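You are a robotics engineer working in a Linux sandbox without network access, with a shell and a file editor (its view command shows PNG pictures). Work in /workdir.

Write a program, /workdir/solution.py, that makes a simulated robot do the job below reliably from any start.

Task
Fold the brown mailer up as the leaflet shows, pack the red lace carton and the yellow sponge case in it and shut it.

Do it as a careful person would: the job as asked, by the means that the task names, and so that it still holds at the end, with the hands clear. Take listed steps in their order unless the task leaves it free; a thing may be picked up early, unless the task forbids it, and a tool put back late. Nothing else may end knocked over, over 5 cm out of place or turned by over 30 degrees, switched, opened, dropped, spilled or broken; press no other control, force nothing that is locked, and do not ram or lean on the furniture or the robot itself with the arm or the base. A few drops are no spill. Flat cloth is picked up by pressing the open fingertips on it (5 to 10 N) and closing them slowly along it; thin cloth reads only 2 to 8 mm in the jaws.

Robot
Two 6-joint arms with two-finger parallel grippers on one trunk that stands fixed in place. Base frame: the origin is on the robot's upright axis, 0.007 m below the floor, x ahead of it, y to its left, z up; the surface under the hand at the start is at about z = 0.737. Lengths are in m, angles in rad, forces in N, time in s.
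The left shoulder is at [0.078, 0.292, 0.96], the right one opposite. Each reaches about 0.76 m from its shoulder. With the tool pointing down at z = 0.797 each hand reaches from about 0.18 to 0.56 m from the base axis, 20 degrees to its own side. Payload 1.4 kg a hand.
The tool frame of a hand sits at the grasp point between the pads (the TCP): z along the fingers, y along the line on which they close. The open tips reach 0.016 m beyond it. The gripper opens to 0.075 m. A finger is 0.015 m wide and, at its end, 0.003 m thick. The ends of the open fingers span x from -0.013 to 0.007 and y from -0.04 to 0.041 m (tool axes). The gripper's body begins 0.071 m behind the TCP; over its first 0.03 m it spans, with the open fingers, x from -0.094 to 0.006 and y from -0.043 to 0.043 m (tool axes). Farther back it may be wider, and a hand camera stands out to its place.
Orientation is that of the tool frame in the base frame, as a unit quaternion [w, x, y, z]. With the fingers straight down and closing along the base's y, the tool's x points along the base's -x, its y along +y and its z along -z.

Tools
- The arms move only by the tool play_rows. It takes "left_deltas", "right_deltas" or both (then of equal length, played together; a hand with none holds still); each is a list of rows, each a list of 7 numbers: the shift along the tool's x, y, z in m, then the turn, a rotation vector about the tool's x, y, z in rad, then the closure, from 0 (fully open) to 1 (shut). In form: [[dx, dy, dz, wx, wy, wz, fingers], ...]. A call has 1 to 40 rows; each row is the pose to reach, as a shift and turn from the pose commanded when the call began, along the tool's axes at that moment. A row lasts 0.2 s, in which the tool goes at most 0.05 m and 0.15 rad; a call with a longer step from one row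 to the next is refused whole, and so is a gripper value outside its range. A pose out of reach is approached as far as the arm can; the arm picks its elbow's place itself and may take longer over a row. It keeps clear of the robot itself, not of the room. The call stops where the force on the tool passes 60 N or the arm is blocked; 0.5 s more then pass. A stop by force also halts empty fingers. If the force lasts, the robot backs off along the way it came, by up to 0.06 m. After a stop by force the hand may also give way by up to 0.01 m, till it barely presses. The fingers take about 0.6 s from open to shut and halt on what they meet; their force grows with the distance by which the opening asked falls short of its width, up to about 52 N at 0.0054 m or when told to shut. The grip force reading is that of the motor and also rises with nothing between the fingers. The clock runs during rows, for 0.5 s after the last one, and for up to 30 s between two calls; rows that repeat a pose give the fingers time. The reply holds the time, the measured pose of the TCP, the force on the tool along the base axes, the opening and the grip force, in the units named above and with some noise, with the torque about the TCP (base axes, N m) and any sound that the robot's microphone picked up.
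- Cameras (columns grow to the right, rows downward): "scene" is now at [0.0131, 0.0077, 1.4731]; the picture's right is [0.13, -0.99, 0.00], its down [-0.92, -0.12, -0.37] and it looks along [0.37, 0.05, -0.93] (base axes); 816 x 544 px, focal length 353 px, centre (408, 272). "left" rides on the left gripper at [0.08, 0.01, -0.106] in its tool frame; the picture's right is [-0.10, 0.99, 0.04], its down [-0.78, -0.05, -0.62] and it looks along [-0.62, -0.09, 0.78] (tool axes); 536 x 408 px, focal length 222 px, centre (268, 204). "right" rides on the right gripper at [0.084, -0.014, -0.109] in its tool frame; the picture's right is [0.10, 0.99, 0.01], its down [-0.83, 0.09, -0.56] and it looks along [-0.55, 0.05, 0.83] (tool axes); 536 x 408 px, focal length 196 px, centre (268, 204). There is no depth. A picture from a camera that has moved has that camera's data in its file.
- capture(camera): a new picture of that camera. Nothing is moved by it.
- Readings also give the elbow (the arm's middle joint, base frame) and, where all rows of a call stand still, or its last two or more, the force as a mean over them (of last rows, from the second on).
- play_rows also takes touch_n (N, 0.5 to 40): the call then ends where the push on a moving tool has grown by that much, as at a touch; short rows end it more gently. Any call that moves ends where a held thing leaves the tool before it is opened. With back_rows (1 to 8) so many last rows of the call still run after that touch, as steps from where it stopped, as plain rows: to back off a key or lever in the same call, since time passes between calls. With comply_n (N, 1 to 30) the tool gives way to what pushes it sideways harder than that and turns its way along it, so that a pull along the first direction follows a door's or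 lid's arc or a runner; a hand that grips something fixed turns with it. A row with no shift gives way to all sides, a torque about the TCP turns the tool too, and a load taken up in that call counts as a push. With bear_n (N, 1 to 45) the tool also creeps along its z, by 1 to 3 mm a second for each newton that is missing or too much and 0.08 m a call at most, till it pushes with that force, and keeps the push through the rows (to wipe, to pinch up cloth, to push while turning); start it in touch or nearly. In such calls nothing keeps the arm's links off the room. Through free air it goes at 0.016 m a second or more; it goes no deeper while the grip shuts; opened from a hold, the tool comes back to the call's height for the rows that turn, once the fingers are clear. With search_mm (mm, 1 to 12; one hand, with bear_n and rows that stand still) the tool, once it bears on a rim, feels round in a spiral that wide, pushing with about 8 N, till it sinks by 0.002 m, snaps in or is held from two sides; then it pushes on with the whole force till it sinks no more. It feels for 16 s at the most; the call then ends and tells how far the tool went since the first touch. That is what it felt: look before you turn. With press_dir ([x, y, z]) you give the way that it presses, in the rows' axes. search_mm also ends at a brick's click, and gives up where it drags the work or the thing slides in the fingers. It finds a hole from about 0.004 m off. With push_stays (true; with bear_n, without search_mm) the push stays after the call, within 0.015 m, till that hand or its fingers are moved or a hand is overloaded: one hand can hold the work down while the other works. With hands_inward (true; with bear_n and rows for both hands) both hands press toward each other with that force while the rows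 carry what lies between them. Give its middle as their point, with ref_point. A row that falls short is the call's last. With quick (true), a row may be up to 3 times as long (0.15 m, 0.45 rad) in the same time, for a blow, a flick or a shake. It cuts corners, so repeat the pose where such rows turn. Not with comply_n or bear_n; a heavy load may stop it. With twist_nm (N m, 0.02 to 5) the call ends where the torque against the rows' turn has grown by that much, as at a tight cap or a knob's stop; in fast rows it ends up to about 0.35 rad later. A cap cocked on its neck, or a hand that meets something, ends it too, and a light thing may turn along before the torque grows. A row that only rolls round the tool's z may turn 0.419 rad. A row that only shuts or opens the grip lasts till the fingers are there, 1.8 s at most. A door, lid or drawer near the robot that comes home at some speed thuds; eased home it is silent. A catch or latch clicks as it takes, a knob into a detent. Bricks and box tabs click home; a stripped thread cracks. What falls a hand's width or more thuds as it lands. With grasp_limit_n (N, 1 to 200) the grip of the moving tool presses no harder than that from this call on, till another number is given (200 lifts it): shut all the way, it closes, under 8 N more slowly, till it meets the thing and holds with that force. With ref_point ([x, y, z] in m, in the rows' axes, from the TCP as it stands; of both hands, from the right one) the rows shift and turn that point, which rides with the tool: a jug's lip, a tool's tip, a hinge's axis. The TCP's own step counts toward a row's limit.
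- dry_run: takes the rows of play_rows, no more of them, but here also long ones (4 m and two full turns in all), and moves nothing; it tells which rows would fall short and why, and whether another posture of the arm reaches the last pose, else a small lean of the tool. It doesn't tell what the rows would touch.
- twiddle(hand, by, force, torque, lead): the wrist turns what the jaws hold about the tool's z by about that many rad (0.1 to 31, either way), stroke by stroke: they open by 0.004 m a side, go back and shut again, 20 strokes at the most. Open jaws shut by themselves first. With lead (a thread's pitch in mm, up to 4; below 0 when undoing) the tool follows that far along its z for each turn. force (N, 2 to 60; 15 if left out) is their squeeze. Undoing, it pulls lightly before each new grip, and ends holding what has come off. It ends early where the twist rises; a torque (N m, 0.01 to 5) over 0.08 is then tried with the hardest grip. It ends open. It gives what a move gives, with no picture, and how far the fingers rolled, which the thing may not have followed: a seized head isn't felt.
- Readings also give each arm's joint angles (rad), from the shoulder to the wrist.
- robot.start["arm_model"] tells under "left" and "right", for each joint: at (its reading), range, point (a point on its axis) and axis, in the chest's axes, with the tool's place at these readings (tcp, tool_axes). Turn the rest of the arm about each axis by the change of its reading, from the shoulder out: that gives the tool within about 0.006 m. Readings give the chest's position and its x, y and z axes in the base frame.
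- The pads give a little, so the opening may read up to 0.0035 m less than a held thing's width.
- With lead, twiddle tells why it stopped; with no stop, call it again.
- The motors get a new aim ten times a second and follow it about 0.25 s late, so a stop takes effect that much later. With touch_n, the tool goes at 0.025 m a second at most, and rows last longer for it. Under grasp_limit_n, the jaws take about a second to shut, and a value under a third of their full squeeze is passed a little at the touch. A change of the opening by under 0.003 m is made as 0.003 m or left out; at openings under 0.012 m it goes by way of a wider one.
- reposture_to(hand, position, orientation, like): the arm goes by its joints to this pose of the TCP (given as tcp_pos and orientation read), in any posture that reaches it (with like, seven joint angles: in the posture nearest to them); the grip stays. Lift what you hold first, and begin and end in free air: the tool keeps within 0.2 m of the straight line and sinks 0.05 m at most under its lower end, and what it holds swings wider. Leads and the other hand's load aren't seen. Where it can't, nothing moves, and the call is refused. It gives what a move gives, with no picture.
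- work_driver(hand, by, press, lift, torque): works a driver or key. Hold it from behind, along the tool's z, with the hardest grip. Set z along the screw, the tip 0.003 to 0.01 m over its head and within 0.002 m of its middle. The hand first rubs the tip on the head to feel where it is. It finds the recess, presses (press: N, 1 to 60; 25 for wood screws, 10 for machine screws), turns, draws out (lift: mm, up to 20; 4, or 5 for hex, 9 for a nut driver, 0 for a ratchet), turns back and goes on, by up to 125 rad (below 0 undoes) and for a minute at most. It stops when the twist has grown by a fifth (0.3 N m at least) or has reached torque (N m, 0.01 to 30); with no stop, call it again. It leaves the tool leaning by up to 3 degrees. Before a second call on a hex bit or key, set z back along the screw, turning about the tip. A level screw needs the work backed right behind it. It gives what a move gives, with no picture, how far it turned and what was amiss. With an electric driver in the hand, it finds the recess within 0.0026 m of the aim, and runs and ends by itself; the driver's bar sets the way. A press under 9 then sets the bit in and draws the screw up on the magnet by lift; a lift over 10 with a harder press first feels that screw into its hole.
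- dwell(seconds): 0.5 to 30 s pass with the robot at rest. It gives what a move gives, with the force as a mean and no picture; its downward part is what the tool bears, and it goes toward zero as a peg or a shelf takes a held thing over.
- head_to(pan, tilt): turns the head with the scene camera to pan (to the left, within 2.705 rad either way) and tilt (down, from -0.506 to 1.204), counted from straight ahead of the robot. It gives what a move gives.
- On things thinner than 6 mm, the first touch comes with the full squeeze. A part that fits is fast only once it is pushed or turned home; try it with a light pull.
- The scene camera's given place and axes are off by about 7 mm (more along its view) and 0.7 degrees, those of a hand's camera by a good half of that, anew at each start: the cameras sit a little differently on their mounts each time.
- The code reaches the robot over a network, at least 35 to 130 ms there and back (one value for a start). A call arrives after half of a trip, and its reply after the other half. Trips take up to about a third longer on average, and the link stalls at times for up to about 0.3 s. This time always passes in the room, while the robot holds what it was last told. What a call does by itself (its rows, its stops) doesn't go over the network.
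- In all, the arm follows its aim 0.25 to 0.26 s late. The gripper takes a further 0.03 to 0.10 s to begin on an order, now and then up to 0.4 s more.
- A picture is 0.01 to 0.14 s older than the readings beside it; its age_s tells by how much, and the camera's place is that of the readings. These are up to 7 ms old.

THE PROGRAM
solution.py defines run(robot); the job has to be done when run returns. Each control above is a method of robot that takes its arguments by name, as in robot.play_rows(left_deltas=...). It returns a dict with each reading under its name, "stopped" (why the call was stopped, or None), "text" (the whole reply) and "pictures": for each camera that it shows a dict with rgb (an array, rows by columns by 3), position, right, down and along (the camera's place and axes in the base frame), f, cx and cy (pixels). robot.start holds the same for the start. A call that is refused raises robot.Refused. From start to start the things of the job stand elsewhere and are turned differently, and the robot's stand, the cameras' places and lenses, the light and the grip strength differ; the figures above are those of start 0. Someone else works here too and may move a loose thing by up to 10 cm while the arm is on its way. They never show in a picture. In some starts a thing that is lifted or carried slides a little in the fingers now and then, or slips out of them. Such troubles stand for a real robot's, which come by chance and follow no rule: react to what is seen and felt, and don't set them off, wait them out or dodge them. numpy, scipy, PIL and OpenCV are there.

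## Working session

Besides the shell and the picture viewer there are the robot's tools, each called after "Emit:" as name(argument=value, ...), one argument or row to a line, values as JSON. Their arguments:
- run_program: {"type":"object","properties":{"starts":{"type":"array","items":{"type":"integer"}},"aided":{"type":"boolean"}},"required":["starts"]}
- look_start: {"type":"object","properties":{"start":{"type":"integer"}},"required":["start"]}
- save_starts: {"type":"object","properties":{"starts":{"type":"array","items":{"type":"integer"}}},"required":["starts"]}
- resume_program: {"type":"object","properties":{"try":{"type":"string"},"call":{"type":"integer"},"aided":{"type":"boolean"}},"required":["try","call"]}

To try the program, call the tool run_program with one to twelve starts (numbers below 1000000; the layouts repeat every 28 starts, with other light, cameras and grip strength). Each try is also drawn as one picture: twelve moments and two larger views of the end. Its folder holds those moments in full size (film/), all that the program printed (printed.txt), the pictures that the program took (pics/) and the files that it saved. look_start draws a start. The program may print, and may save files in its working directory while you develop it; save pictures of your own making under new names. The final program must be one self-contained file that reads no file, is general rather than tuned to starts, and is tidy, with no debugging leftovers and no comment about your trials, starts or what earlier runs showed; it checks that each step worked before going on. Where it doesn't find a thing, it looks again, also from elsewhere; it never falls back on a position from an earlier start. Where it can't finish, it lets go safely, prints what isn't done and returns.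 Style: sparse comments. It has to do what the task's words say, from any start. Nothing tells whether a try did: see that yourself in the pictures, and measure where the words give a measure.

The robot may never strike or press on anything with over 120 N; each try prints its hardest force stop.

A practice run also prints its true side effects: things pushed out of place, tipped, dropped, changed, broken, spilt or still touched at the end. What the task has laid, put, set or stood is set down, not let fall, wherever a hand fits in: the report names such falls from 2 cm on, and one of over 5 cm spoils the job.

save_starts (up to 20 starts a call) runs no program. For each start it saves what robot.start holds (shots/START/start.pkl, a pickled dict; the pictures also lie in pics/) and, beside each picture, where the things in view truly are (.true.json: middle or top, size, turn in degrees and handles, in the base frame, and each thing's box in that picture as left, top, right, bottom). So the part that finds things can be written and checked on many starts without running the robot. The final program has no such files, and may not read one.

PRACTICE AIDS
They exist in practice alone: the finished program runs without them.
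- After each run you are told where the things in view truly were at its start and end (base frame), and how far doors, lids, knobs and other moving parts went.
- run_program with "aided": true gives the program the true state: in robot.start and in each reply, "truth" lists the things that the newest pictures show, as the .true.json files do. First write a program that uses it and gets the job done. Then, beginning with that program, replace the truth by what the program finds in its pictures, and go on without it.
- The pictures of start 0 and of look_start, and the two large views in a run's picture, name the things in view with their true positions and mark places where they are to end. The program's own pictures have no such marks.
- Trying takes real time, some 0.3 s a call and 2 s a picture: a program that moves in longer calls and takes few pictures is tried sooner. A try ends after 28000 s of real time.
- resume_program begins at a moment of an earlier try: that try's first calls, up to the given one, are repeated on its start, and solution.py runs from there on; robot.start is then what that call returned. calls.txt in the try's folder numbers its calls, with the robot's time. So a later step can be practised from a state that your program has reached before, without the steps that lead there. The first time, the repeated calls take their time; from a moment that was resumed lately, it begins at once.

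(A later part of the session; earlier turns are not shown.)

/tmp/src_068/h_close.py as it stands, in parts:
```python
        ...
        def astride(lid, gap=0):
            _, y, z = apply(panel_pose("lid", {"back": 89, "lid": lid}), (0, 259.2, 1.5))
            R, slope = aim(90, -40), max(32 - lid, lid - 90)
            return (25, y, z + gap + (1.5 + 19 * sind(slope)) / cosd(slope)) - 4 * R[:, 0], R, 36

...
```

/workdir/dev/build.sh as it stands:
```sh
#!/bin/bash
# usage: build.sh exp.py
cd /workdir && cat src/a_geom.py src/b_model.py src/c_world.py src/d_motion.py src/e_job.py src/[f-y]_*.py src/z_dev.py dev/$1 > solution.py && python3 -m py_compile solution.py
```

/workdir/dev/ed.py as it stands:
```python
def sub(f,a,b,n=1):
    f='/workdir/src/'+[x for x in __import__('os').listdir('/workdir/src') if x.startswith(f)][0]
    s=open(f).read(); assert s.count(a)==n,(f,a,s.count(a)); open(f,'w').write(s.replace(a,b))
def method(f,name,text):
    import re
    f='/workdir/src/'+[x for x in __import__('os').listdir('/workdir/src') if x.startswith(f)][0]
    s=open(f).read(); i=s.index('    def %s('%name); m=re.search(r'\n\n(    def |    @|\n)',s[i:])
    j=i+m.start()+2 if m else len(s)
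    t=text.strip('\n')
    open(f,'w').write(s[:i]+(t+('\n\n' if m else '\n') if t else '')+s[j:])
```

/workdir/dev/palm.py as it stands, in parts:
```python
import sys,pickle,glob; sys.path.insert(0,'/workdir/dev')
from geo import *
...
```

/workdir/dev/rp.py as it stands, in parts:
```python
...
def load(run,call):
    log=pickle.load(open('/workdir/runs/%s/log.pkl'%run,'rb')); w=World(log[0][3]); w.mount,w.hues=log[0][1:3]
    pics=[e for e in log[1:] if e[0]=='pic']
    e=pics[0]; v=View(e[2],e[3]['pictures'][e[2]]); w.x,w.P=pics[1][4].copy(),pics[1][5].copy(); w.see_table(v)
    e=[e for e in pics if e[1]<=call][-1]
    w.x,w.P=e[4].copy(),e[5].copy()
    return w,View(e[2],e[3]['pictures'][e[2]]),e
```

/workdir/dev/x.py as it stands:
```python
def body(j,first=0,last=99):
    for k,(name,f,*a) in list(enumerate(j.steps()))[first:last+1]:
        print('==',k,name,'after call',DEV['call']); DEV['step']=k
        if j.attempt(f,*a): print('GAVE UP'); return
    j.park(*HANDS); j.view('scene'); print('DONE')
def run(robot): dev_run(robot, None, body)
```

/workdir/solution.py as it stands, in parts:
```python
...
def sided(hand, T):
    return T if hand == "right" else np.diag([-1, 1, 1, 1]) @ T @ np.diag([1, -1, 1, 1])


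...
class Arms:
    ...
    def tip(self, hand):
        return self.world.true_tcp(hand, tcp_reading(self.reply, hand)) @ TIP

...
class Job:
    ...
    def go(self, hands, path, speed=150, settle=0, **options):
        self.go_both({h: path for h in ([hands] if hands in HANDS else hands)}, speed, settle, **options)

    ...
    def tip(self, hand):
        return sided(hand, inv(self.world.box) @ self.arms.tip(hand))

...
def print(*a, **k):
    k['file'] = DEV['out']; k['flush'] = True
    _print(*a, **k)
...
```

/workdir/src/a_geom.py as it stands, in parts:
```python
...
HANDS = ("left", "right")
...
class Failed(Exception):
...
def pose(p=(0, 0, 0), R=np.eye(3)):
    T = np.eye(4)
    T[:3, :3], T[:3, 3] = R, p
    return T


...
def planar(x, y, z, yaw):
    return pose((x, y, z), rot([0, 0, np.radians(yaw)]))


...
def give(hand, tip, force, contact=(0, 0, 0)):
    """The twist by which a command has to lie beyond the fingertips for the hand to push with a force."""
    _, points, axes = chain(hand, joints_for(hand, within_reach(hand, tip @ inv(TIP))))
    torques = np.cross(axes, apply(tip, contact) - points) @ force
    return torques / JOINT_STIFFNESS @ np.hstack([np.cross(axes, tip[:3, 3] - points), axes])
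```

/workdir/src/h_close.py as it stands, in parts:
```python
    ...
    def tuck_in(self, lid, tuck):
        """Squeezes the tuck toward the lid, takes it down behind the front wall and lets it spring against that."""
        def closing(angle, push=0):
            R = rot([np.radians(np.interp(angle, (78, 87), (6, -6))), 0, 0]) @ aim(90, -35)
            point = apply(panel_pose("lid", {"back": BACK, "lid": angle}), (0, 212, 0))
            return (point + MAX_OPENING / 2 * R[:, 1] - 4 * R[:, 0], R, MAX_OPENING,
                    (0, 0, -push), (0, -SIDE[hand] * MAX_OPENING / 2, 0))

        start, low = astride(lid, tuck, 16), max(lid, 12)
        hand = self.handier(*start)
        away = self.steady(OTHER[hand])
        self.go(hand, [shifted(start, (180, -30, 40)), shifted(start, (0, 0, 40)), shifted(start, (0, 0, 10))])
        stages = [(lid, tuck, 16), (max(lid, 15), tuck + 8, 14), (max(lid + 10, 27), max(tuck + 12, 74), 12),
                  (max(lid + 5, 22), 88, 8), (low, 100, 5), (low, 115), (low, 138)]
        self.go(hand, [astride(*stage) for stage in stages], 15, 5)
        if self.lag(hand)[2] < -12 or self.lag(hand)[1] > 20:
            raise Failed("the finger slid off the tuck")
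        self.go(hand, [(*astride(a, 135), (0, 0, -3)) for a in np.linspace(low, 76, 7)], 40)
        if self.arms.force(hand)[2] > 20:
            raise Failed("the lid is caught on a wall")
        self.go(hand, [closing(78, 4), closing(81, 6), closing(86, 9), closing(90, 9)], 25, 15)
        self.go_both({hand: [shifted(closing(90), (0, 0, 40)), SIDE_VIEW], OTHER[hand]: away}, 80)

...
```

```bash
cd /workdir && cat > /tmp/e.py <<'EOF'
import sys; sys.path.insert(0,'/workdir/dev')
from ed import *
s=open('/workdir/src/h_close.py').read()
a=s.index("        stages = [(lid, tuck, 16)"); b=s.index("        self.go(hand, [(*astride(a, 135)")
s=s[:a]+'''        forward = [(lid, tuck, 16), (max(lid, 14), tuck + 8, 14), (max(lid + 8, 24), max(tuck + 12, 72), 12)]
        back = [(max(lid + 3, 19), 86, 8), (low, 100, 5), (low, 115), (low, 138)]
        self.go(hand, [astride(*stage) for stage in forward], 20)
        self.go(hand, [(*astride(*stage), (0, 2.5, -2)) for stage in back], 15, 5)
        if self.tip(hand)[2, 3] > astride(low, 138)[0][2] + 12:
            raise Failed("the finger slid off the tuck")
'''+s[b:]
s=s.replace("astride(lid, tuck, 16), max(lid, 12)","astride(lid, tuck, 16), max(lid, 10)")
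open('/workdir/src/h_close.py','w').write(s)
EOF
python3 /tmp/e.py; dev/build.sh x.py; cp -r src /tmp/src_099; sed -n '/^def give/,/^$/p' src/a_geom.py; python3 - <<'EOF'
import sys; sys.path.insert(0,'/workdir')
from solution import *
import builtins
for pl in ((400,0,730,-90),(430,50,730,-90),(430,-60,730,-85)):
  for h in HANDS:
    T=planar(*pl)@sided(h,pose(*astride(10,115)[:2]))
    builtins.print(h,give(h,T,np.array([2.5,0,-2]))[:3],give(h,T,np.array([0,0,-3]))[:3],end=' ')
EOF
```

```text
def give(hand, tip, force, contact=(0, 0, 0)):
    """The twist by which a command has to lie beyond the fingertips for the hand to push with a force."""
    _, points, axes = chain(hand, joints_for(hand, within_reach(hand, tip @ inv(TIP))))
    torques = np.cross(axes, apply(tip, contact) - points) @ force
    return torques / JOINT_STIFFNESS @ np.hstack([np.cross(axes, tip[:3, 3] - points), axes])
left [ 6.8  1.7 -1. ] [-1.2  2.4 -3. ] right [ 6.8 -1.7 -1. ] [-1.2 -2.4 -3. ] left [ 6.8  1.7 -0.9] [-1.2  2.2 -2.8] right [ 7.  -2.1 -1.3] [-1.1 -2.4 -3.4] left [ 6.8  2.2 -1.3] [-1.3  2.5 -3.6] right [ 6.9 -1.5 -1. ] [-0.9 -2.1 -2.7] 
```

```bash
cd /workdir && python3 - <<'EOF'
import sys; sys.path.insert(0,'/workdir/dev')
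from ed import *
sub('h','''if self.tip(hand)[2, 3] > astride(low, 138)[0][2] + 12:''','''if np.linalg.norm(self.tip(hand)[1:3, 3] - astride(low, 138)[0][1:]) > 16:''')
EOF
dev/build.sh x.py
```

```text
(no output)
```

Emit:
run_program(
  starts=[140,141,142,143,144,145,146,147],
  aided=true,
)

```text
start 140: the program ran to its end; ended at 604 s after 290 calls; force stops 0; side effects: none; picture: runs/099_start140/film.png
truly, at the start (base frame, m): brown mailer middle [0.301, 0.052, 0.739], turned -75.0 degrees; red lace carton middle [0.296, 0.432, 0.746], turned -166.0 degrees; brown mailer inside top [0.305, 0.053, 0.74], turned -75.0 degrees; yellow sponge case middle [0.34, -0.282, 0.746], turned 173.0 degrees; brown mailer left back ear middle [0.359, 0.207, 0.739], turned to 0.0 degrees (shut 90.0, open 0.0); brown mailer left lid wing middle [0.458, 0.22, 0.739], turned to 0.0 degrees (shut 90.0, open 0.0); brown mailer left inner wall middle [0.246, 0.253, 0.739], turned to 0.0 degrees (shut 90.0, open 0.0); brown mailer left wall top middle [0.255, 0.22, 0.739], turned to 0.0 degrees (shut 90.0, open 0.0); brown mailer left outer wall middle [0.264, 0.187, 0.739], turned to 0.0 degrees (shut 90.0, open 0.0); brown mailer right front ear middle [0.243, -0.104, 0.739], turned to -0.0 degrees (shut 90.0, open 0.0); brown mailer right outer wall middle [0.338, -0.083, 0.739], turned to 0.0 degrees (shut 90.0, open 0.0); brown mailer right wall top middle [0.347, -0.117, 0.739], turned to 0.0 degrees (shut 90.0, open 0.0); brown mailer front wall middle [0.207, 0.026, 0.739], turned to 0.0 degrees (shut 90.0, open 0.0); brown mailer right inner wall middle [0.356, -0.15, 0.739], turned to 0.0 degrees (shut 90.0, open 0.0); lace stud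 middle [0.577, 0.36, 0.754], turned -84.0 degrees; lace stud middle [0.572, 0.402, 0.754], turned -84.0 degrees
truly, at the end (base frame, m): lace stud middle [0.573, 0.407, 0.754], turned -85.0 degrees; lace stud middle [0.569, 0.448, 0.754], turned -85.0 degrees; brown mailer left wall top middle [0.407, 0.121, 0.802], turned to 91.4 degrees (shut 90.0, open 0.0); lace stud middle [0.577, 0.365, 0.754], turned -85.0 degrees; lace stud middle [0.565, 0.49, 0.754], turned -84.0 degrees; brown mailer left outer wall middle [0.407, 0.124, 0.771], turned to 89.6 degrees (shut 90.0, open 0.0); lace stud middle [0.561, 0.532, 0.754], turned -85.0 degrees; brown mailer left inner wall middle [0.407, 0.117, 0.771], turned to 87.9 degrees (shut 90.0, open 0.0); brown mailer left lid wing middle [0.407, 0.113, 0.776], turned to 89.1 degrees (shut 90.0, open 0.0); orange elastic lace middle [0.604, 0.409, 0.754]; orange elastic lace middle [0.6, 0.451, 0.754]; brown mailer right wall top middle [0.423, -0.089, 0.802], turned to 90.4 degrees (shut 90.0, open 0.0); orange elastic lace middle [0.596, 0.493, 0.754]; lace holder middle [0.6, 0.451, 0.744], turned -85.0 degrees; brown mailer right outer wall middle [0.423, -0.092, 0.771], turned to 89.6 degrees (shut 90.0, open 0.0); orange elastic lace middle [0.592, 0.535, 0.754]
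truly, parts that move: brown mailer left back ear turns from 90 (shut) to 0 (open) degrees: 0 at the start, 0 to 146 on the way, 89.6 at the end; brown mailer left lid wing turns from 90 (shut) to 0 (open) degrees: 0 at the start, 0 to 152.3 on the way, 89.1 at the end; brown mailer left inner wall turns from 90 (shut) to 0 (open) degrees: 0 at the start, 0 to 109.9 on the way, 87.9 at the end; brown mailer left wall top turns from 90 (shut) to 0 (open) degrees: 0 at the start, 0 to 99.1 on the way, 91.4 at the end; brown mailer left outer wall turns from 90 (shut) to 0 (open) degrees: 0 at the start, 0 to 90.4 on the way, 89.6 at the end; brown mailer right front ear turns from 90 (shut) to 0 (open) degrees: -0 at the start, -41.6 to 147.8 on the way, 89.6 at the end; brown mailer right outer wall turns from 90 (shut) to 0 (open) degrees: 0 at the start, -0.2 to 90.4 on the way, 89.6 at the end; brown mailer right wall top turns from 90 (shut) to 0 (open) degrees: 0 at the start, 0 to 98.8 on the way, 90.4 at the end

start 141: the program ran to its end; ended at 836 s after 375 calls; force stops 0; side effects: none; picture: runs/099_start141/film.png
truly, at the start (base frame, m): brown mailer middle [0.351, -0.013, 0.734], turned -95.0 degrees; red lace carton middle [0.405, 0.379, 0.741], turned 86.0 degrees; brown mailer inside top [0.355, -0.013, 0.735], turned -95.0 degrees; yellow sponge case middle [0.34, -0.344, 0.741], turned -156.0 degrees; brown mailer left wall top middle [0.366, 0.161, 0.734], turned to 0.0 degrees (shut 90.0, open 0.0); brown mailer right outer wall middle [0.339, -0.153, 0.734], turned to 0.0 degrees (shut 90.0, open 0.0); brown mailer left inner wall middle [0.369, 0.195, 0.734], turned to 0.0 degrees (shut 90.0, open 0.0);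 brown mailer right wall top middle [0.336, -0.187, 0.734], turned to 0.0 degrees (shut 90.0, open 0.0); brown mailer left outer wall middle [0.363, 0.126, 0.734], turned to 0.0 degrees (shut 90.0, open 0.0); brown mailer right inner wall middle [0.333, -0.222, 0.734], turned to 0.0 degrees (shut 90.0, open 0.0); brown mailer right back ear middle [0.436, -0.156, 0.734], turned to 0.0 degrees (shut 90.0, open 0.0); brown mailer left front ear middle [0.266, 0.129, 0.734], turned to -0.0 degrees (shut 90.0, open 0.0); brown mailer left back ear middle [0.459, 0.113, 0.734], turned to 0.0 degrees (shut 90.0, open 0.0); brown mailer right front ear middle [0.243, -0.139, 0.734], turned to -0.0 degrees (shut 90.0, open 0.0); brown mailer back wall middle [0.449, -0.021, 0.734], turned to -0.0 degrees (shut 90.0, open 0.0); brown mailer right lid wing middle [0.536, -0.15, 0.734], turned to 0.0 degrees (shut 90.0, open 0.0)
truly, at the end (base frame, m): brown mailer middle [0.421, 0.048, 0.734], turned -78.0 degrees; red lace carton middle [0.419, 0.094, 0.744], turned 13.0 degrees; brown mailer inside top [0.425, 0.049, 0.735], turned -78.0 degrees; yellow sponge case middle [0.445, 0.014, 0.744], turned -170.0 degrees; brown mailer left lid wing middle [0.446, 0.151, 0.864], turned to 91.5 degrees (shut 90.0, open 0.0); brown mailer left wall top middle [0.4, 0.151, 0.797], turned to 91.3 degrees (shut 90.0, open 0.0); brown mailer right wall top middle [0.442, -0.055, 0.797], turned to 91.2 degrees (shut 90.0, open 0.0); brown mailer left outer wall middle [0.399, 0.154, 0.766], turned to 89.6 degrees (shut 90.0, open 0.0); brown mailer right outer wall middle [0.443, -0.058, 0.766], turned to 89.6 degrees (shut 90.0, open 0.0); brown mailer left inner wall middle [0.401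, 0.147, 0.766], turned to 88.0 degrees (shut 90.0, open 0.0); brown mailer right lid wing middle [0.485, -0.04, 0.864], turned to 85.3 degrees (shut 90.0, open 0.0); brown mailer right inner wall middle [0.441, -0.051, 0.766], turned to 88.1 degrees (shut 90.0, open 0.0); brown mailer lid middle [0.489, 0.062, 0.862], turned to -1.4 degrees (shut 90.0, open 0.0); brown mailer tuck flap middle [0.465, 0.057, 0.937], turned to 69.1 degrees (shut 90.0, open 0.0); brown mailer front wall middle [0.355, 0.035, 0.765], turned to 89.4 degrees (shut 90.0, open 0.0); brown mailer back wall middle [0.486, 0.061, 0.765], turned to 89.5 degrees (shut 90.0, open 0.0)
truly, parts that move: brown mailer left wall top turns from 90 (shut) to 0 (open) degrees: 0 at the start, 0 to 99.4 on the way, 91.3 at the end; brown mailer right outer wall turns from 90 (shut) to 0 (open) degrees: 0 at the start, 0 to 90.4 on the way, 89.6 at the end; brown mailer left inner wall turns from 90 (shut) to 0 (open) degrees: 0 at the start, 0 to 111.2 on the way, 88 at the end; brown mailer right wall top turns from 90 (shut) to 0 (open) degrees: 0 at the start, 0 to 99.3 on the way, 91.2 at the end; brown mailer left outer wall turns from 90 (shut) to 0 (open) degrees: 0 at the start, 0 to 90.4 on the way, 89.6 at the end; brown mailer right inner wall turns from 90 (shut) to 0 (open) degrees: 0 at the start, 0 to 110.2 on the way, 88.1 at the end; brown mailer right back ear turns from 90 (shut) to 0 (open) degrees: 0 at the start, 0 to 147.9 on the way, 89.6 at the end; brown mailer left front ear turns from 90 (shut) to 0 (open) degrees: -0 at the start, -27.9 to 149.4 on the way, 89.6 at the end

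start 142: the program ran to its end; ended at 680 s after 338 calls; force stops 0; side effects: none; picture: runs/099_start142/film.png
truly, at the start (base frame, m): brown mailer middle [0.402, -0.077, 0.732], turned -97.0 degrees; red lace carton middle [0.331, 0.293, 0.74], turned 80.0 degrees; brown mailer inside top [0.406, -0.078, 0.734], turned -97.0 degrees; yellow sponge case middle [0.4, -0.414, 0.74], turned -112.0 degrees; brown mailer right outer wall middle [0.384, -0.216, 0.732], turned to 0.0 degrees (shut 90.0, open 0.0); brown mailer right front ear middle [0.289, -0.199, 0.732], turned to -0.0 degrees (shut 90.0, open 0.0); brown mailer right wall top middle [0.38, -0.251, 0.732], turned to 0.0 degrees (shut 90.0, open 0.0); brown mailer right inner wall middle [0.376, -0.285, 0.732], turned to 0.0 degrees (shut 90.0, open 0.0); brown mailer left front ear middle [0.323, 0.068, 0.732], turned to -0.0 degrees (shut 90.0, open 0.0); brown mailer front wall middle [0.305, -0.065, 0.732], turned to 0.0 degrees (shut 90.0, open 0.0); brown mailer right back ear middle [0.481, -0.223, 0.732], turned to 0.0 degrees (shut 90.0, open 0.0); brown mailer left outer wall middle [0.42, 0.061, 0.732], turned to 0.0 degrees (shut 90.0, open 0.0); brown mailer left wall top middle [0.424, 0.096, 0.732], turned to 0.0 degrees (shut 90.0, open 0.0); brown mailer back wall middle [0.499, -0.09, 0.732], turned to -0.0 degrees (shut 90.0, open 0.0); brown mailer left inner wall middle [0.428, 0.13, 0.732], turned to 0.0 degrees (shut 90.0, open 0.0); brown mailer right lid wing middle [0.581, -0.222, 0.732], turned to 0.0 degrees (shut 90.0, open 0.0)
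truly, at the end (base frame, m): red lace carton middle [0.417, 0.017, 0.743], turned -1.0 degrees; brown mailer right wall top middle [0.403, -0.129, 0.795], turned to 90.7 degrees (shut 90.0, open 0.0); brown mailer right outer wall middle [0.403, -0.133, 0.764], turned to 89.6 degrees (shut 90.0, open 0.0); brown mailer right inner wall middle [0.403, -0.125, 0.764], turned to 88.6 degrees (shut 90.0, open 0.0); brown mailer right lid wing middle [0.403, -0.121, 0.769], turned to 89.4 degrees (shut 90.0, open 0.0); brown mailer left wall top middle [0.409, 0.081, 0.795], turned to 90.2 degrees (shut 90.0, open 0.0); brown mailer left outer wall middle [0.409, 0.084, 0.764], turned to 89.6 degrees (shut 90.0, open 0.0); brown mailer left inner wall middle [0.409, 0.077, 0.764], turned to 89.1 degrees (shut 90.0, open 0.0); lace stud middle [0.654, 0.399, 0.747], turned -90.0 degrees; lace stud middle [0.654, 0.357, 0.747], turned -90.0 degrees; lace stud middle [0.653, 0.315, 0.747], turned -90.0 degrees; brown mailer lid middle [0.406, -0.024, 0.793], turned to 90.8 degrees (shut 90.0, open 0.0); brown mailer front wall middle [0.339, -0.022, 0.763], turned to 89.2 degrees (shut 90.0, open 0.0); lace stud middle [0.653, 0.273, 0.747], turned -90.0 degrees; orange elastic lace middle [0.685, 0.399, 0.747]; orange elastic lace middle [0.685, 0.357, 0.747]
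truly, parts that move: brown mailer right outer wall turns from 90 (shut) to 0 (open) degrees: 0 at the start, 0 to 90.4 on the way, 89.6 at the end; brown mailer right front ear turns from 90 (shut) to 0 (open) degrees: -0 at the start, -58.5 to 147.5 on the way, 89.6 at the end; brown mailer right wall top turns from 90 (shut) to 0 (open) degrees: 0 at the start, 0 to 98.2 on the way, 90.7 at the end; brown mailer right inner wall turns from 90 (shut) to 0 (open) degrees: 0 at the start, 0 to 103.5 on the way, 88.6 at the end; brown mailer left front ear turns from 90 (shut) to 0 (open) degrees: -0 at the start, -58.5 to 149.2 on the way, 89.6 at the end; brown mailer front wall turns from 90 (shut) to 0 (open) degrees: 0 at the start, 0 to 154.9 on the way, 89.2 at the end; brown mailer right back ear turns from 90 (shut) to 0 (open) degrees: 0 at the start, 0 to 148.5 on the way, 89.6 at the end; brown mailer left outer wall turns from 90 (shut) to 0 (open) degrees: 0 at the start, -0.2 to 90.4 on the way, 89.6 at the end

start 143: the program ran to its end; ended at 599 s after 283 calls; force stops 0; side effects: none; picture: runs/099_start143/film.png
truly, at the start (base frame, m): brown mailer middle [0.34, -0.049, 0.731], turned -82.0 degrees; red lace carton middle [0.35, 0.299, 0.739], turned -67.0 degrees; brown mailer inside top [0.344, -0.049, 0.733], turned -82.0 degrees; yellow sponge case middle [0.362, -0.417, 0.739], turned -63.0 degrees; brown mailer right front ear middle [0.264, -0.197, 0.731], turned to -0.0 degrees (shut 90.0, open 0.0); brown mailer left front ear middle [0.224, 0.07, 0.731], turned to -0.0 degrees (shut 90.0, open 0.0); brown mailer left outer wall middle [0.319, 0.089, 0.731], turned to 0.0 degrees (shut 90.0, open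 0.0); brown mailer right outer wall middle [0.36, -0.188, 0.731], turned to 0.0 degrees (shut 90.0, open 0.0); brown mailer left wall top middle [0.314, 0.124, 0.731], turned to 0.0 degrees (shut 90.0, open 0.0); brown mailer right wall top middle [0.365, -0.222, 0.731], turned to 0.0 degrees (shut 90.0, open 0.0); brown mailer front wall middle [0.243, -0.064, 0.731], turned to 0.0 degrees (shut 90.0, open 0.0); brown mailer left inner wall middle [0.309, 0.158, 0.731], turned to 0.0 degrees (shut 90.0, open 0.0); brown mailer right inner wall middle [0.37, -0.256, 0.731], turned to 0.0 degrees (shut 90.0, open 0.0); brown mailer left back ear middle [0.416, 0.098, 0.731], turned to 0.0 degrees (shut 90.0, open 0.0); brown mailer right back ear middle [0.455, -0.168, 0.731], turned to 0.0 degrees (shut 90.0, open 0.0); brown mailer back wall middle [0.437, -0.035, 0.731], turned to -0.0 degrees (shut 90.0, open 0.0)
truly, at the end (base frame, m): red lace carton middle [0.4, 0.0, 0.742], turned 1.0 degrees; brown mailer right wall top middle [0.391, -0.146, 0.794], turned to 90.6 degrees (shut 90.0, open 0.0); brown mailer right outer wall middle [0.391, -0.15, 0.763], turned to 89.6 degrees (shut 90.0, open 0.0); brown mailer right inner wall middle [0.391, -0.142, 0.763], turned to 88.8 degrees (shut 90.0, open 0.0); brown mailer right lid wing middle [0.391, -0.138, 0.768], turned to 89.9 degrees (shut 90.0, open 0.0); brown mailer left wall top middle [0.39, 0.064, 0.794], turned to 89.0 degrees (shut 90.0, open 0.0); brown mailer left outer wall middle [0.39, 0.067, 0.763], turned to 89.6 degrees (shut 90.0, open 0.0); brown mailer left inner wall middle [0.391, 0.06, 0.763], turned to 90.3 degrees (shut 90.0, open 0.0); brown mailer left lid wing middle [0.39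, 0.056, 0.768], turned to 90.0 degrees (shut 90.0, open 0.0); brown mailer lid middle [0.391, -0.041, 0.792], turned to 90.8 degrees (shut 90.0, open 0.0); brown mailer front wall middle [0.324, -0.041, 0.763], turned to 89.2 degrees (shut 90.0, open 0.0); brown mailer tuck flap middle [0.327, -0.041, 0.762], turned to 88.8 degrees (shut 90.0, open 0.0); lace stud middle [0.66, 0.325, 0.747], turned -92.0 degrees; lace stud middle [0.659, 0.283, 0.747], turned -92.0 degrees; brown mailer back wall middle [0.457, -0.041, 0.763], turned to 91.2 degrees (shut 90.0, open 0.0); lace stud middle [0.658, 0.241, 0.747], turned -92.0 degrees
truly, parts that move: brown mailer right front ear turns from 90 (shut) to 0 (open) degrees: -0 at the start, -27.9 to 148.4 on the way, 89.6 at the end; brown mailer left front ear turns from 90 (shut) to 0 (open) degrees: -0 at the start, -27.9 to 148 on the way, 89.6 at the end; brown mailer left outer wall turns from 90 (shut) to 0 (open) degrees: 0 at the start, -0.2 to 90.4 on the way, 89.6 at the end; brown mailer right outer wall turns from 90 (shut) to 0 (open) degrees: 0 at the start, 0 to 90.1 on the way, 89.6 at the end; brown mailer left wall top turns from 90 (shut) to 0 (open) degrees: 0 at the start, 0 to 97.5 on the way, 89 at the end; brown mailer right wall top turns from 90 (shut) to 0 (open) degrees: 0 at the start, 0 to 98.7 on the way, 90.6 at the end; brown mailer front wall turns from 90 (shut) to 0 (open) degrees: 0 at the start, 0 to 146.9 on the way, 89.2 at the end; brown mailer left inner wall turns from 90 (shut) to 0 (open) degrees: 0 at the start, 0 to 112.3 on the way, 90.3 at the end

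start 144: the program ran to its end; ended at 674 s after 303 calls; force stops 0; side effects: none; picture: runs/099_start144/film.png
truly, at the start (base frame, m): brown mailer middle [0.458, -0.063, 0.737], turned -123.0 degrees; red lace carton middle [0.506, 0.242, 0.744], turned 134.0 degrees; brown mailer inside top [0.461, -0.065, 0.738], turned -123.0 degrees; yellow sponge case middle [0.483, -0.385, 0.744], turned 100.0 degrees; brown mailer right front ear middle [0.303, -0.124, 0.737], turned to -0.0 degrees (shut 90.0, open 0.0); brown mailer right wall top middle [0.362, -0.21, 0.737], turned to 0.0 degrees (shut 90.0, open 0.0); brown mailer right outer wall middle [0.381, -0.18, 0.737], turned to 0.0 degrees (shut 90.0, open 0.0); brown mailer right inner wall middle [0.344, -0.239, 0.737], turned to 0.0 degrees (shut 90.0, open 0.0); brown mailer front wall middle [0.375, -0.01, 0.737], turned to 0.0 degrees (shut 90.0, open 0.0); brown mailer right back ear middle [0.465, -0.229, 0.737], turned to 0.0 degrees (shut 90.0, open 0.0); brown mailer back wall middle [0.54, -0.116, 0.737], turned to -0.0 degrees (shut 90.0, open 0.0); brown mailer right lid wing middle [0.556, -0.271, 0.737], turned to 0.0 degrees (shut 90.0, open 0.0); brown mailer left front ear middle [0.45, 0.103, 0.737], turned to -0.0 degrees (shut 90.0, open 0.0); brown mailer left outer wall middle [0.534, 0.055, 0.737], turned to 0.0 degrees (shut 90.0, open 0.0); brown mailer lid middle [0.621, -0.169, 0.737], turned to 0.0 degrees (shut 90.0, open 0.0)
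truly, at the end (base frame, m): red lace carton middle [0.459, -0.046, 0.747], turned 171.0 degrees; brown mailer right wall top middle [0.428, -0.187, 0.8], turned to 91.0 degrees (shut 90.0, open 0.0); brown mailer right outer wall middle [0.427, -0.19, 0.769], turned to 89.6 degrees (shut 90.0, open 0.0); brown mailer right lid wing middle [0.429, -0.179, 0.774], turned to 89.1 degrees (shut 90.0, open 0.0); brown mailer right inner wall middle [0.429, -0.183, 0.769], turned to 88.4 degrees (shut 90.0, open 0.0); brown mailer right back ear middle [0.463, -0.192, 0.767], turned to 89.6 degrees (shut 90.0, open 0.0); brown mailer lid middle [0.444, -0.083, 0.798], turned to 90.8 degrees (shut 90.0, open 0.0); brown mailer front wall middle [0.378, -0.073, 0.768], turned to 89.2 degrees (shut 90.0, open 0.0); brown mailer tuck flap middle [0.381, -0.074, 0.767], turned to 88.8 degrees (shut 90.0, open 0.0); brown mailer back wall middle [0.509, -0.093, 0.769], turned to 91.2 degrees (shut 90.0, open 0.0); brown mailer left wall top middle [0.46, 0.021, 0.8], turned to 93.0 degrees (shut 90.0, open 0.0); brown mailer left outer wall middle [0.46, 0.024, 0.769], turned to 89.6 degrees (shut 90.0, open 0.0); brown mailer left inner wall middle [0.459, 0.017, 0.769], turned to 86.3 degrees (shut 90.0, open 0.0)
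truly, parts that move: brown mailer right front ear turns from 90 (shut) to 0 (open) degrees: -0 at the start, -27.9 to 148 on the way, 89.6 at the end; brown mailer right wall top turns from 90 (shut) to 0 (open) degrees: 0 at the start, -0.1 to 99.3 on the way, 91 at the end; brown mailer right outer wall turns from 90 (shut) to 0 (open) degrees: 0 at the start, 0 to 90.4 on the way, 89.6 at the end; brown mailer right inner wall turns from 90 (shut) to 0 (open) degrees: 0 at the start, -0.1 to 100 on the way, 88.4 at the end; brown mailer front wall turns from 90 (shut) to 0 (open) degrees: 0 at the start, -0.1 to 146.7 on the way, 89.2 at the end; brown mailer right back ear turns from 90 (shut) to 0 (open) degrees: 0 at the start, 0 to 144.4 on the way, 89.6 at the end; brown mailer back wall turns from 90 (shut) to 0 (open) degrees: -0 at the start, -0.3 to 91.2 on the way, 91.2 at the end; brown mailer right lid wing turns from 90 (shut) to 0 (open) degrees: 0 at the start, 0 to 141.8 on the way, 89.1 at the end

start 145: the program ran to its end; ended at 613 s after 278 calls; force stops 0; side effects: none; picture: runs/099_start145/film.png
truly, at the start (base frame, m): brown mailer middle [0.338, -0.094, 0.727], turned -143.0 degrees; red lace carton middle [0.392, 0.267, 0.734], turned 66.0 degrees; brown mailer inside top [0.34, -0.097, 0.728], turned -143.0 degrees; yellow sponge case middle [0.331, -0.421, 0.734], turned 40.0 degrees; brown mailer left front ear middle [0.387, 0.065, 0.727], turned to -0.0 degrees (shut 90.0, open 0.0); brown mailer front wall middle [0.279, -0.016, 0.727], turned to 0.0 degrees (shut 90.0, open 0.0); brown mailer left outer wall middle [0.449, -0.009, 0.727], turned to 0.0 degrees (shut 90.0, open 0.0); brown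 mailer right back ear middle [0.288, -0.252, 0.727], turned to 0.0 degrees (shut 90.0, open 0.0); brown mailer left wall top middle [0.477, 0.012, 0.727], turned to 0.0 degrees (shut 90.0, open 0.0); brown mailer back wall middle [0.397, -0.172, 0.727], turned to -0.0 degrees (shut 90.0, open 0.0); brown mailer right outer wall middle [0.226, -0.178, 0.727], turned to 0.0 degrees (shut 90.0, open 0.0); brown mailer left inner wall middle [0.504, 0.032, 0.727], turned to 0.0 degrees (shut 90.0, open 0.0); brown mailer right lid wing middle [0.36, -0.323, 0.727], turned to 0.0 degrees (shut 90.0, open 0.0); brown mailer right wall top middle [0.198, -0.199, 0.727], turned to 0.0 degrees (shut 90.0, open 0.0); brown mailer lid middle [0.455, -0.249, 0.727], turned to 0.0 degrees (shut 90.0, open 0.0); brown mailer right inner wall middle [0.171, -0.22, 0.727], turned to 0.0 degrees (shut 90.0, open 0.0)
truly, at the end (base frame, m): red lace carton middle [0.406, -0.021, 0.737], turned -2.0 degrees; brown mailer right wall top middle [0.392, -0.165, 0.79], turned to 91.5 degrees (shut 90.0, open 0.0); brown mailer right outer wall middle [0.392, -0.169, 0.759], turned to 89.6 degrees (shut 90.0, open 0.0); brown mailer right lid wing middle [0.392, -0.157, 0.764], turned to 89.1 degrees (shut 90.0, open 0.0); brown mailer right inner wall middle [0.392, -0.161, 0.759], turned to 87.8 degrees (shut 90.0, open 0.0); brown mailer lid middle [0.397, -0.06, 0.788], turned to 90.8 degrees (shut 90.0, open 0.0); brown mailer front wall middle [0.329, -0.057, 0.758], turned to 89.2 degrees (shut 90.0, open 0.0); brown mailer left wall top middle [0.401, 0.045, 0.79], turned to 93.3 degrees (shut 90.0, open 0.0); red t-shirt middle [0.629, -0.494, 0.757], its own corners (two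 of the hem, then the upper outer ends) [[0.55, -0.491, 0.727], [0.623, -0.489, 0.727], [0.669, -0.596, 0.727], [0.582, -0.412, 0.727]], the middle of its top edge [0.711, -0.524, 0.73], 20% lying open; lace stud middle [0.646, 0.343, 0.742], turned -95.0 degrees; brown mailer left outer wall middle [0.401, 0.048, 0.759], turned to 89.6 degrees (shut 90.0, open 0.0); lace stud middle [0.642, 0.301, 0.742], turned -95.0 degrees; brown mailer left inner wall middle [0.401, 0.041, 0.759], turned to 86.1 degrees (shut 90.0, open 0.0); lace stud middle [0.638, 0.259, 0.742], turned -95.0 degrees; lace stud middle [0.634, 0.217, 0.742], turned -95.0 degrees; orange elastic lace middle [0.676, 0.34, 0.742]
truly, parts that move: brown mailer left front ear turns from 90 (shut) to 0 (open) degrees: -0 at the start, -27 to 149.1 on the way, 89.6 at the end; brown mailer front wall turns from 90 (shut) to 0 (open) degrees: 0 at the start, 0 to 146 on the way, 89.2 at the end; brown mailer left outer wall turns from 90 (shut) to 0 (open) degrees: 0 at the start, -0.1 to 90.4 on the way, 89.6 at the end; brown mailer right back ear turns from 90 (shut) to 0 (open) degrees: 0 at the start, 0 to 151.9 on the way, 89.6 at the end; brown mailer left wall top turns from 90 (shut) to 0 (open) degrees: 0 at the start, 0 to 99.1 on the way, 93.3 at the end; brown mailer back wall turns from 90 (shut) to 0 (open) degrees: -0 at the start, -0.2 to 91.2 on the way, 91.2 at the end; brown mailer right outer wall turns from 90 (shut) to 0 (open) degrees: 0 at the start, 0 to 90.3 on the way, 89.6 at the end; brown mailer left inner wall turns from 90 (shut) to 0 (open) degrees: 0 at the start, 0 to 111.2 on the way, 86.1 at the end

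start 146: the program ran to its end; ended at 727 s after 322 calls; force stops 0; side effects: none; picture: runs/099_start146/film.png
truly, at the start (base frame, m): brown mailer middle [0.342, 0.086, 0.727], turned -87.0 degrees; red lace carton middle [0.283, 0.425, 0.735], turned -29.0 degrees; brown mailer inside top [0.346, 0.086, 0.729], turned -87.0 degrees; yellow sponge case middle [0.356, -0.25, 0.735], turned -2.0 degrees; brown mailer right front ear middle [0.253, -0.054, 0.727], turned to -0.0 degrees (shut 90.0, open 0.0); brown mailer right outer wall middle [0.35, -0.054, 0.727], turned to 0.0 degrees (shut 90.0, open 0.0); brown mailer right wall top middle [0.352, -0.088, 0.727], turned to 0.0 degrees (shut 90.0, open 0.0); brown mailer front wall middle [0.244, 0.08, 0.727], turned to 0.0 degrees (shut 90.0, open 0.0); brown mailer right inner wall middle [0.354, -0.123, 0.727], turned to 0.0 degrees (shut 90.0, open 0.0); brown mailer left front ear middle [0.237, 0.215, 0.727], turned to -0.0 degrees (shut 90.0, open 0.0); brown mailer left outer wall middle [0.334, 0.226, 0.727], turned to 0.0 degrees (shut 90.0, open 0.0); brown mailer left wall top middle [0.332, 0.261, 0.727], turned to 0.0 degrees (shut 90.0, open 0.0); brown mailer left inner wall middle [0.33, 0.295, 0.727], turned to 0.0 degrees (shut 90.0, open 0.0); brown mailer right back ear middle [0.447, -0.043, 0.727], turned to 0.0 degrees (shut 90.0, open 0.0); brown mailer left back ear middle [0.43, 0.227, 0.727], turned to 0.0 degrees (shut 90.0, open 0.0); brown mailer back wall middle [0.44, 0.092, 0.727], turned to -0.0 degrees (shut 90.0, open 0.0)
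truly, at the end (base frame, m): brown mailer middle [0.435, 0.06, 0.727], turned -89.0 degrees; red lace carton middle [0.444, 0.1, 0.738], turned 1.0 degrees; brown mailer inside top [0.439, 0.06, 0.729], turned -89.0 degrees; yellow sponge case middle [0.45, 0.019, 0.738], turned -3.0 degrees; brown mailer right wall top middle [0.437, -0.045, 0.79], turned to 90.2 degrees (shut 90.0, open 0.0); brown mailer left wall top middle [0.434, 0.165, 0.79], turned to 90.9 degrees (shut 90.0, open 0.0); brown mailer left lid wing middle [0.479, 0.159, 0.857], turned to 87.0 degrees (shut 90.0, open 0.0); brown mailer right lid wing middle [0.482, -0.038, 0.857], turned to 86.3 degrees (shut 90.0, open 0.0); brown mailer right outer wall middle [0.437, -0.048, 0.759], turned to 89.6 degrees (shut 90.0, open 0.0); brown mailer left outer wall middle [0.434, 0.169, 0.759], turned to 89.6 degrees (shut 90.0, open 0.0); brown mailer right inner wall middle [0.436, -0.041, 0.759], turned to 89.1 degrees (shut 90.0, open 0.0); brown mailer left inner wall middle [0.434, 0.162, 0.759], turned to 88.4 degrees (shut 90.0, open 0.0); brown mailer left back ear middle [0.471, 0.166, 0.758], turned to 89.6 degrees (shut 90.0, open 0.0); brown mailer lid middle [0.504, 0.061, 0.855], turned to -1.3 degrees (shut 90.0, open 0.0); brown mailer tuck flap middle [0.48, 0.061, 0.929], turned to 72.5 degrees (shut 90.0, open 0.0); brown mailer front wall middle [0.368, 0.059, 0.758], turned to 89.2 degrees (shut 90.0, open 0.0)
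truly, parts that move: brown mailer right front ear turns from 90 (shut) to 0 (open) degrees: -0 at the start, -27.9 to 147.7 on the way, 89.6 at the end; brown mailer right outer wall turns from 90 (shut) to 0 (open) degrees: 0 at the start, -0.1 to 90.4 on the way, 89.6 at the end; brown mailer right wall top turns from 90 (shut) to 0 (open) degrees: 0 at the start, 0 to 99.3 on the way, 90.2 at the end; brown mailer front wall turns from 90 (shut) to 0 (open) degrees: 0 at the start, 0 to 146.8 on the way, 89.2 at the end; brown mailer right inner wall turns from 90 (shut) to 0 (open) degrees: 0 at the start, 0 to 109.5 on the way, 89.1 at the end; brown mailer left front ear turns from 90 (shut) to 0 (open) degrees: -0 at the start, -27.9 to 148.1 on the way, 89.6 at the end; brown mailer left outer wall turns from 90 (shut) to 0 (open) degrees: 0 at the start, 0 to 90.4 on the way, 89.6 at the end; brown mailer left wall top turns from 90 (shut) to 0 (open) degrees: 0 at the start, 0 to 99.4 on the way, 90.9 at the end

start 147: the program ran to its end; ended at 842 s after 355 calls; force stops 0; side effects: none; picture: runs/099_start147/film.png
truly, at the start (base frame, m): brown mailer middle [0.429, -0.084, 0.738], turned -71.0 degrees; red lace carton middle [0.473, 0.277, 0.745], turned 106.0 degrees; brown mailer inside top [0.432, -0.083, 0.739], turned -71.0 degrees; yellow sponge case middle [0.464, -0.451, 0.745], turned 84.0 degrees; brown mailer right front ear middle [0.38, -0.243, 0.738], turned to -0.0 degrees (shut 90.0, open 0.0); brown mailer front wall middle [0.336, -0.116, 0.738], turned to 0.0 degrees (shut 90.0, open 0.0); brown mailer right outer wall middle [0.473, -0.217, 0.738], turned to 0.0 degrees (shut 90.0, open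 0.0); brown mailer right wall top middle [0.484, -0.25, 0.738], turned to 0.0 degrees (shut 90.0, open 0.0); brown mailer right inner wall middle [0.495, -0.283, 0.738], turned to 0.0 degrees (shut 90.0, open 0.0); brown mailer left front ear middle [0.294, 0.013, 0.738], turned to -0.0 degrees (shut 90.0, open 0.0); brown mailer right back ear middle [0.563, -0.182, 0.738], turned to 0.0 degrees (shut 90.0, open 0.0); brown mailer back wall middle [0.522, -0.053, 0.738], turned to -0.0 degrees (shut 90.0, open 0.0); brown mailer left outer wall middle [0.384, 0.048, 0.738], turned to 0.0 degrees (shut 90.0, open 0.0); brown mailer left wall top middle [0.373, 0.081, 0.738], turned to 0.0 degrees (shut 90.0, open 0.0); brown mailer left back ear middle [0.477, 0.074, 0.738], turned to 0.0 degrees (shut 90.0, open 0.0); brown mailer left inner wall middle [0.362, 0.114, 0.738], turned to 0.0 degrees (shut 90.0, open 0.0)
truly, at the end (base frame, m): brown mailer middle [0.394, -0.031, 0.738], turned -52.0 degrees; brown mailer right wall top middle [0.459, -0.113, 0.801], turned to 91.5 degrees (shut 90.0, open 0.0); brown mailer right lid wing middle [0.451, -0.11, 0.787], turned to 88.8 degrees (shut 90.0, open 0.0); brown mailer tuck flap middle [0.344, -0.07, 0.791], turned to 97.2 degrees (shut 90.0, open 0.0); brown mailer right outer wall middle [0.461, -0.116, 0.77], turned to 89.6 degrees (shut 90.0, open 0.0); brown mailer front wall middle [0.341, -0.072, 0.769], turned to 89.3 degrees (shut 90.0, open 0.0); brown mailer left wall top middle [0.329, 0.052, 0.801], turned to 93.1 degrees (shut 90.0, open 0.0); brown mailer left outer wall middle [0.326, 0.054, 0.77], turned to 89.6 degrees (shut 90.0, open 0.0); brown mailer left lid wing middle [0.33, 0.043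, 0.787], turned to 88.8 degrees (shut 90.0, open 0.0); brown mailer lid middle [0.395, -0.03, 0.81], turned to 80.9 degrees (shut 90.0, open 0.0)
truly, parts that move: brown mailer right front ear turns from 90 (shut) to 0 (open) degrees: -0 at the start, -25.6 to 149.2 on the way, 89.6 at the end; brown mailer front wall turns from 90 (shut) to 0 (open) degrees: 0 at the start, 0 to 145.6 on the way, 89.3 at the end; brown mailer right outer wall turns from 90 (shut) to 0 (open) degrees: 0 at the start, 0 to 90.4 on the way, 89.6 at the end; brown mailer right wall top turns from 90 (shut) to 0 (open) degrees: 0 at the start, 0 to 98.7 on the way, 91.5 at the end; brown mailer right inner wall turns from 90 (shut) to 0 (open) degrees: 0 at the start, 0 to 111.1 on the way, 87.9 at the end; brown mailer left front ear turns from 90 (shut) to 0 (open) degrees: -0 at the start, -25.6 to 147 on the way, 89.6 at the end; brown mailer right back ear turns from 90 (shut) to 0 (open) degrees: 0 at the start, 0 to 148.7 on the way, 89.6 at the end; brown mailer back wall turns from 90 (shut) to 0 (open) degrees: -0 at the start, -2.1 to 91.2 on the way, 91 at the end
```

```bash
cd /workdir && for d in runs/099_*; do echo $d $(grep "RETRY\|DONE\|GAVE\|Error" $d/log.txt | cut -c7-75 | uniq -c | tr -s ' ' | tr '\n' ';'); done; for s in 141 146; do c=$(grep "== 15" runs/099_start$s/log.txt | awk '{print $NF}'); dev/tk 099_start$s $((c+3)) $((c+10)) 0; done
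```

```text
runs/099_start140 1 ;
runs/099_start141 1 fold_front the front wall does not stand; 1 shut_lid the finger slid off the tuck; 3 shut_lid the tuck came out again; 1 P;
runs/099_start142 1 ;
runs/099_start143 1 ;
runs/099_start144 1 ;
runs/099_start145 1 ;
runs/099_start146 1 pack a move fell short: stopped in row 8 (left hand): the force on th; 2 shut_lid the finger slid off the tuck; 2 shut_lid the tuck came out again; 1 P;
runs/099_start147 3 shut_lid the tuck came out again; 1 ;
312 R [104,-16,85] e[-1,-1,0] F[1,0,2] w0 lid=2 tuck=50 B415,6,-82
313 R [104,-17,64] e[-14,1,14] F[2,1,13] w0 lid=2 tuck=50 B415,6,-82
314 L [23,42,228] e[-1,0,0] F[7,10,3] w49 lid=1 tuck=50 B415,6,-82
315 L [30,6,191] e[6,8,10] F[0,2,10] w58 lid=11 tuck=79 B427,4,-88
316 L [40,74,185] e[18,34,26] F[-4,1,16] w33 lid=-14 tuck=105 B429,4,-89
317 L [43,79,191] e[3,5,7] F[1,1,5] w31 R [101,-15,67] e[-2,1,3] F[1,0,2] w0 lid=-12 tuck=102 B435,5,-92
318 L [-44,56,311] e[0,1,0] F[4,6,4] w75 lid=-1 tuck=58 B441,3,-95
319 R [118,-22,89] e[0,-1,-1] F[0,0,-3] w0 lid=-1 tuck=58 B441,4,-95
265 R [103,-17,87] e[-2,-2,2] F[1,0,2] w0 lid=2 tuck=50 B432,44,-88
266 R [105,-18,63] e[-13,1,14] F[2,-4,11] w0 lid=2 tuck=50 B432,44,-88
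267 L [23,43,233] e[0,-1,4] F[3,5,4] w49 lid=1 tuck=55 B432,44,-88
268 L [25,4,194] e[2,6,13] F[-2,2,10] w58 lid=13 tuck=51 B432,44,-88
269 L [28,80,187] e[6,40,28] F[-6,0,16] w31 lid=-14 tuck=51 B432,43,-88
270 L [27,83,190] e[-1,2,3] F[3,6,2] w31 R [102,-17,66] e[-3,1,2] F[1,-6,1] w0 lid=-6 tuck=46 B437,46,-90
271 L [-55,53,315] e[-2,1,2] F[-1,-2,-4] w75 lid=-1 tuck=43 B437,46,-90
272 R [119,-21,89] e[-1,1,-1] F[-2,7,-3] w0 lid=-1 tuck=43 B437,46,-90
```

```bash
cd /workdir && for s in 140 142 143 144 145; do c=$(grep "== 15" runs/099_start$s/log.txt | awk '{print $NF}'); echo $s; dev/tk 099_start$s $((c+6)) $((c+8)) 0; done; c=$(grep "== 15" runs/099_start147/log.txt | awk '{print $NF}'); echo 147; dev/tk 099_start147 $((c+4)) $((c+10)) 0; python3 - <<'EOF'
import pickle,numpy as np
for s in range(140,148):
    m=pickle.load(open('/workdir/runs/099_start%d/log.pkl'%s,'rb'))[0][1]
    print(s,[m[h][:3,3].round().astype(int).tolist() for h in ('left','right')],end=' ')
EOF
```

```text
140
275 L [25,0,182] e[2,2,2] F[2,4,2] w57 lid=23 tuck=75 B415,16,-86
276 L [24,35,161] e[2,-6,3] F[-2,-4,5] w30 lid=11 tuck=137 B415,16,-86
277 L [24,-28,75] e[4,3,8] F[-1,0,5] w39 lid=75 tuck=134 B415,16,-86
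142
323 R [-26,1,184] e[-3,2,3] F[0,2,3] w58 lid=19 tuck=81 B406,-24,-91
324 R [-24,35,162] e[-3,-5,4] F[0,-1,6] w30 lid=12 tuck=139 B406,-24,-91
325 R [-25,-31,71] e[-5,0,5] F[0,-2,4] w37 lid=81 tuck=134 B407,-24,-91
143
268 R [-26,0,182] e[-2,2,2] F[1,0,2] w58 lid=21 tuck=80 B391,-41,-90
269 R [-24,34,162] e[-2,-6,3] F[1,-1,4] w31 lid=10 tuck=138 B391,-41,-90
270 R [-26,-28,73] e[-6,3,6] F[1,-2,7] w38 lid=77 tuck=137 B391,-41,-90
144
288 R [-26,3,183] e[-2,5,2] F[-5,7,3] w58 lid=25 tuck=64 B447,-86,-99
289 R [-23,30,161] e[-2,-10,3] F[2,-6,3] w32 lid=12 tuck=133 B447,-86,-99
290 R [-26,-28,74] e[-5,3,8] F[1,-3,5] w38 lid=74 tuck=134 B447,-86,-99
145
263 R [-24,-1,182] e[-1,1,1] F[-1,2,4] w58 lid=23 tuck=77 B403,-64,-92
264 R [-23,33,160] e[-1,-7,1] F[2,-4,3] w30 lid=12 tuck=140 B403,-65,-92
265 R [-24,-25,75] e[-4,7,9] F[1,-2,7] w38 lid=74 tuck=138 B405,-64,-91
147
262 L [-103,-16,64] e[16,3,15] F[-2,1,14] w0 lid=2 tuck=51 B414,-57,-93
263 R [-25,49,230] e[-1,1,0] F[-5,8,4] w49 lid=2 tuck=53 B414,-57,-93
264 R [-27,1,184] e[-3,3,3] F[-2,5,3] w58 lid=20 tuck=80 B414,-57,-93
265 R [-25,37,164] e[-3,-3,5] F[2,-5,5] w29 lid=13 tuck=138 B415,-57,-93
266 R [-27,-26,77] e[-7,5,11] F[3,-2,5] w39 lid=74 tuck=128 B420,-57,-91
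267 R [-8,-50,71] e[-14,11,7] F[-3,-2,3] w75 lid=91 tuck=89 B410,-63,-94
268 L [-169,-80,178] e[1,0,-2] F[1,4,1] w74 R [170,-80,178] e[0,0,-2] F[-1,2,-1] w75 lid=55 tuck=78 B396,-71,-94
140 [[89, 10, -109], [81, -6, -106]] 141 [[86, 8, -106], [84, -5, -109]] 142 [[87, 11, -106], [84, -5, -107]] 143 [[88, 8, -107], [80, -8, -107]] 144 [[87, 8, -108], [85, -10, -103]] 145 [[78, 4, -103], [85, -9, -106]] 146 [[85, 9, -105], [80, -5, -108]] 147 [[84, 3, -105], [82, -2, -104]] 
```

```bash
cd /workdir && grep "seen" runs/099_start147/log.txt | tail -4 | sed 's/front=.* back=[0-9]*//; s/Lfe.*//' | cut -c1-100; n=$(grep -c "^#" runs/099_start147/log.txt); dev/tk 099_start147 343 356 0 | grep -v pic; python3 -c "
import cv2,numpy as np,glob
a=cv2.imread('runs/091_start123/pics/299_right.png'); b=cv2.imread(sorted(glob.glob('runs/099_start147/seen_*.jpg'))[-1]); c=cv2.imread(sorted(glob.glob('runs/099_start145/seen_*.jpg'))[-1])
cv2.imwrite('pics/a.jpg',np.hstack([a,b,c]))
"; sed -n '/def likeliest/,/def [a-z]*(self, view, C\|def observe/p' src/c_world.py | head -30
```

```text
  seen 69 scene 237 of 368 [406.2 -41.5 735.6 -50.8]  lid=87 tuck=92 
  seen 70 left 299 of 428 [406.8 -39.  735.7 -49.8]  lid=76 tuck=99 
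  seen 71 scene 262 of 401 [403.3 -35.  735.7 -51.7]  lid=86 tuck=88 
  seen 72 left 326 of 417 [401.4 -33.1 736.1 -51.1]  lid=80 tuck=94 
343 L [7,-53,70] e[17,5,11] F[1,0,8] w75 lid=91 tuck=89 B405,-44,-52
344 L [-170,-81,179] e[0,-1,-1] F[3,2,1] w75 R [168,-79,181] e[-1,1,-1] F[-1,-1,-1] w75 lid=79 tuck=98 B396,-37,-51
346 L [-169,-82,180] e[1,-2,0] F[3,1,2] w75 lid=79 tuck=98 B396,-37,-51
348 L [-17,-45,115] e[-2,0,0] F[-8,0,0] w0 lid=79 tuck=98 B396,-37,-51
349 L [-13,-46,65] e[18,-1,13] F[-2,0,11] w0 lid=91 tuck=89 B401,-39,-51
350 L [-169,-81,181] e[1,-1,1] F[3,0,1] w75 lid=81 tuck=97 B394,-31,-52
352 L [-170,-82,180] e[0,-2,0] F[5,-1,1] w75 lid=81 tuck=97 B394,-31,-52
354 L [-402,192,193] e[-1,-1,-1] F[-2,-3,-2] w0 R [222,-307,194] e[0,2,0] F[-2,-1,-1] w0 lid=81 tuck=97 B394,-31,-52
    def likeliest(self, view, guesses):
        """Which set of folds best covers the card in view; earlier ones win where it is close."""
        C, (card, table) = self.camera(view)[0], self.surfaces(view)
        scores = []
        for folds in guesses:
            cover = filled(card.shape, [view.project(C, corners) for corners in self.polygons(0, folds)]) > 0
            scores.append(int(card[cover].sum()) - int(table[cover].sum()) - 3 * len(scores) - 15 * bool(scores))
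        return guesses[np.argmax(scores)]

    def learn_hues(self, view, change):
        plan = self.plan(view, 600)
        cover = plan.cover(self.polygons(change))
        card, table = (plan.lay(mask) > 0.9 for mask in self.surfaces(view))
        card, table = card & (cover > 0), table & (cv2.dilate(cover, np.ones((15, 15))) > cover)
        warmth, blueness = plan.lay(view.warmth), plan.lay(view.blueness)
        self.hues[view.camera] = np.median(warmth[card]), np.median(warmth[table]), np.median(blueness[card])

    def free_place(self, view, wanted):
        """The place nearest to the wanted one to which the mailer can slide on free table."""
        place, poses = self.x[self.PLACE], panel_poses(self.folds)
        bare, cover, plan, top = self.see_table(view)
        free = np.uint8((bare >= top) | (cover > 0)
                        | (cv2.erode(top, np.ones((9, 9))) == 0) & (plan.points[..., 0] < place[0]))
        room, support = (plan.cell * cv2.distanceTransform(m, cv2.DIST_L2, 3).clip(0, 99) for m in (free, top))
        room = np.where(plan.points[..., 0] > place[0] + 200, np.minimum(room, support), room)
        edge = (np.einsum("nij,nj->ni", poses[EDGE_PANEL, :3, :3], EDGE_POINT) + poses[EDGE_PANEL, :3, 3])[::3]
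        edge[:, 2] = 0
        feet = np.array([(-90, -66, 0), (90, -66, 0)])

        def cost(goal):
```

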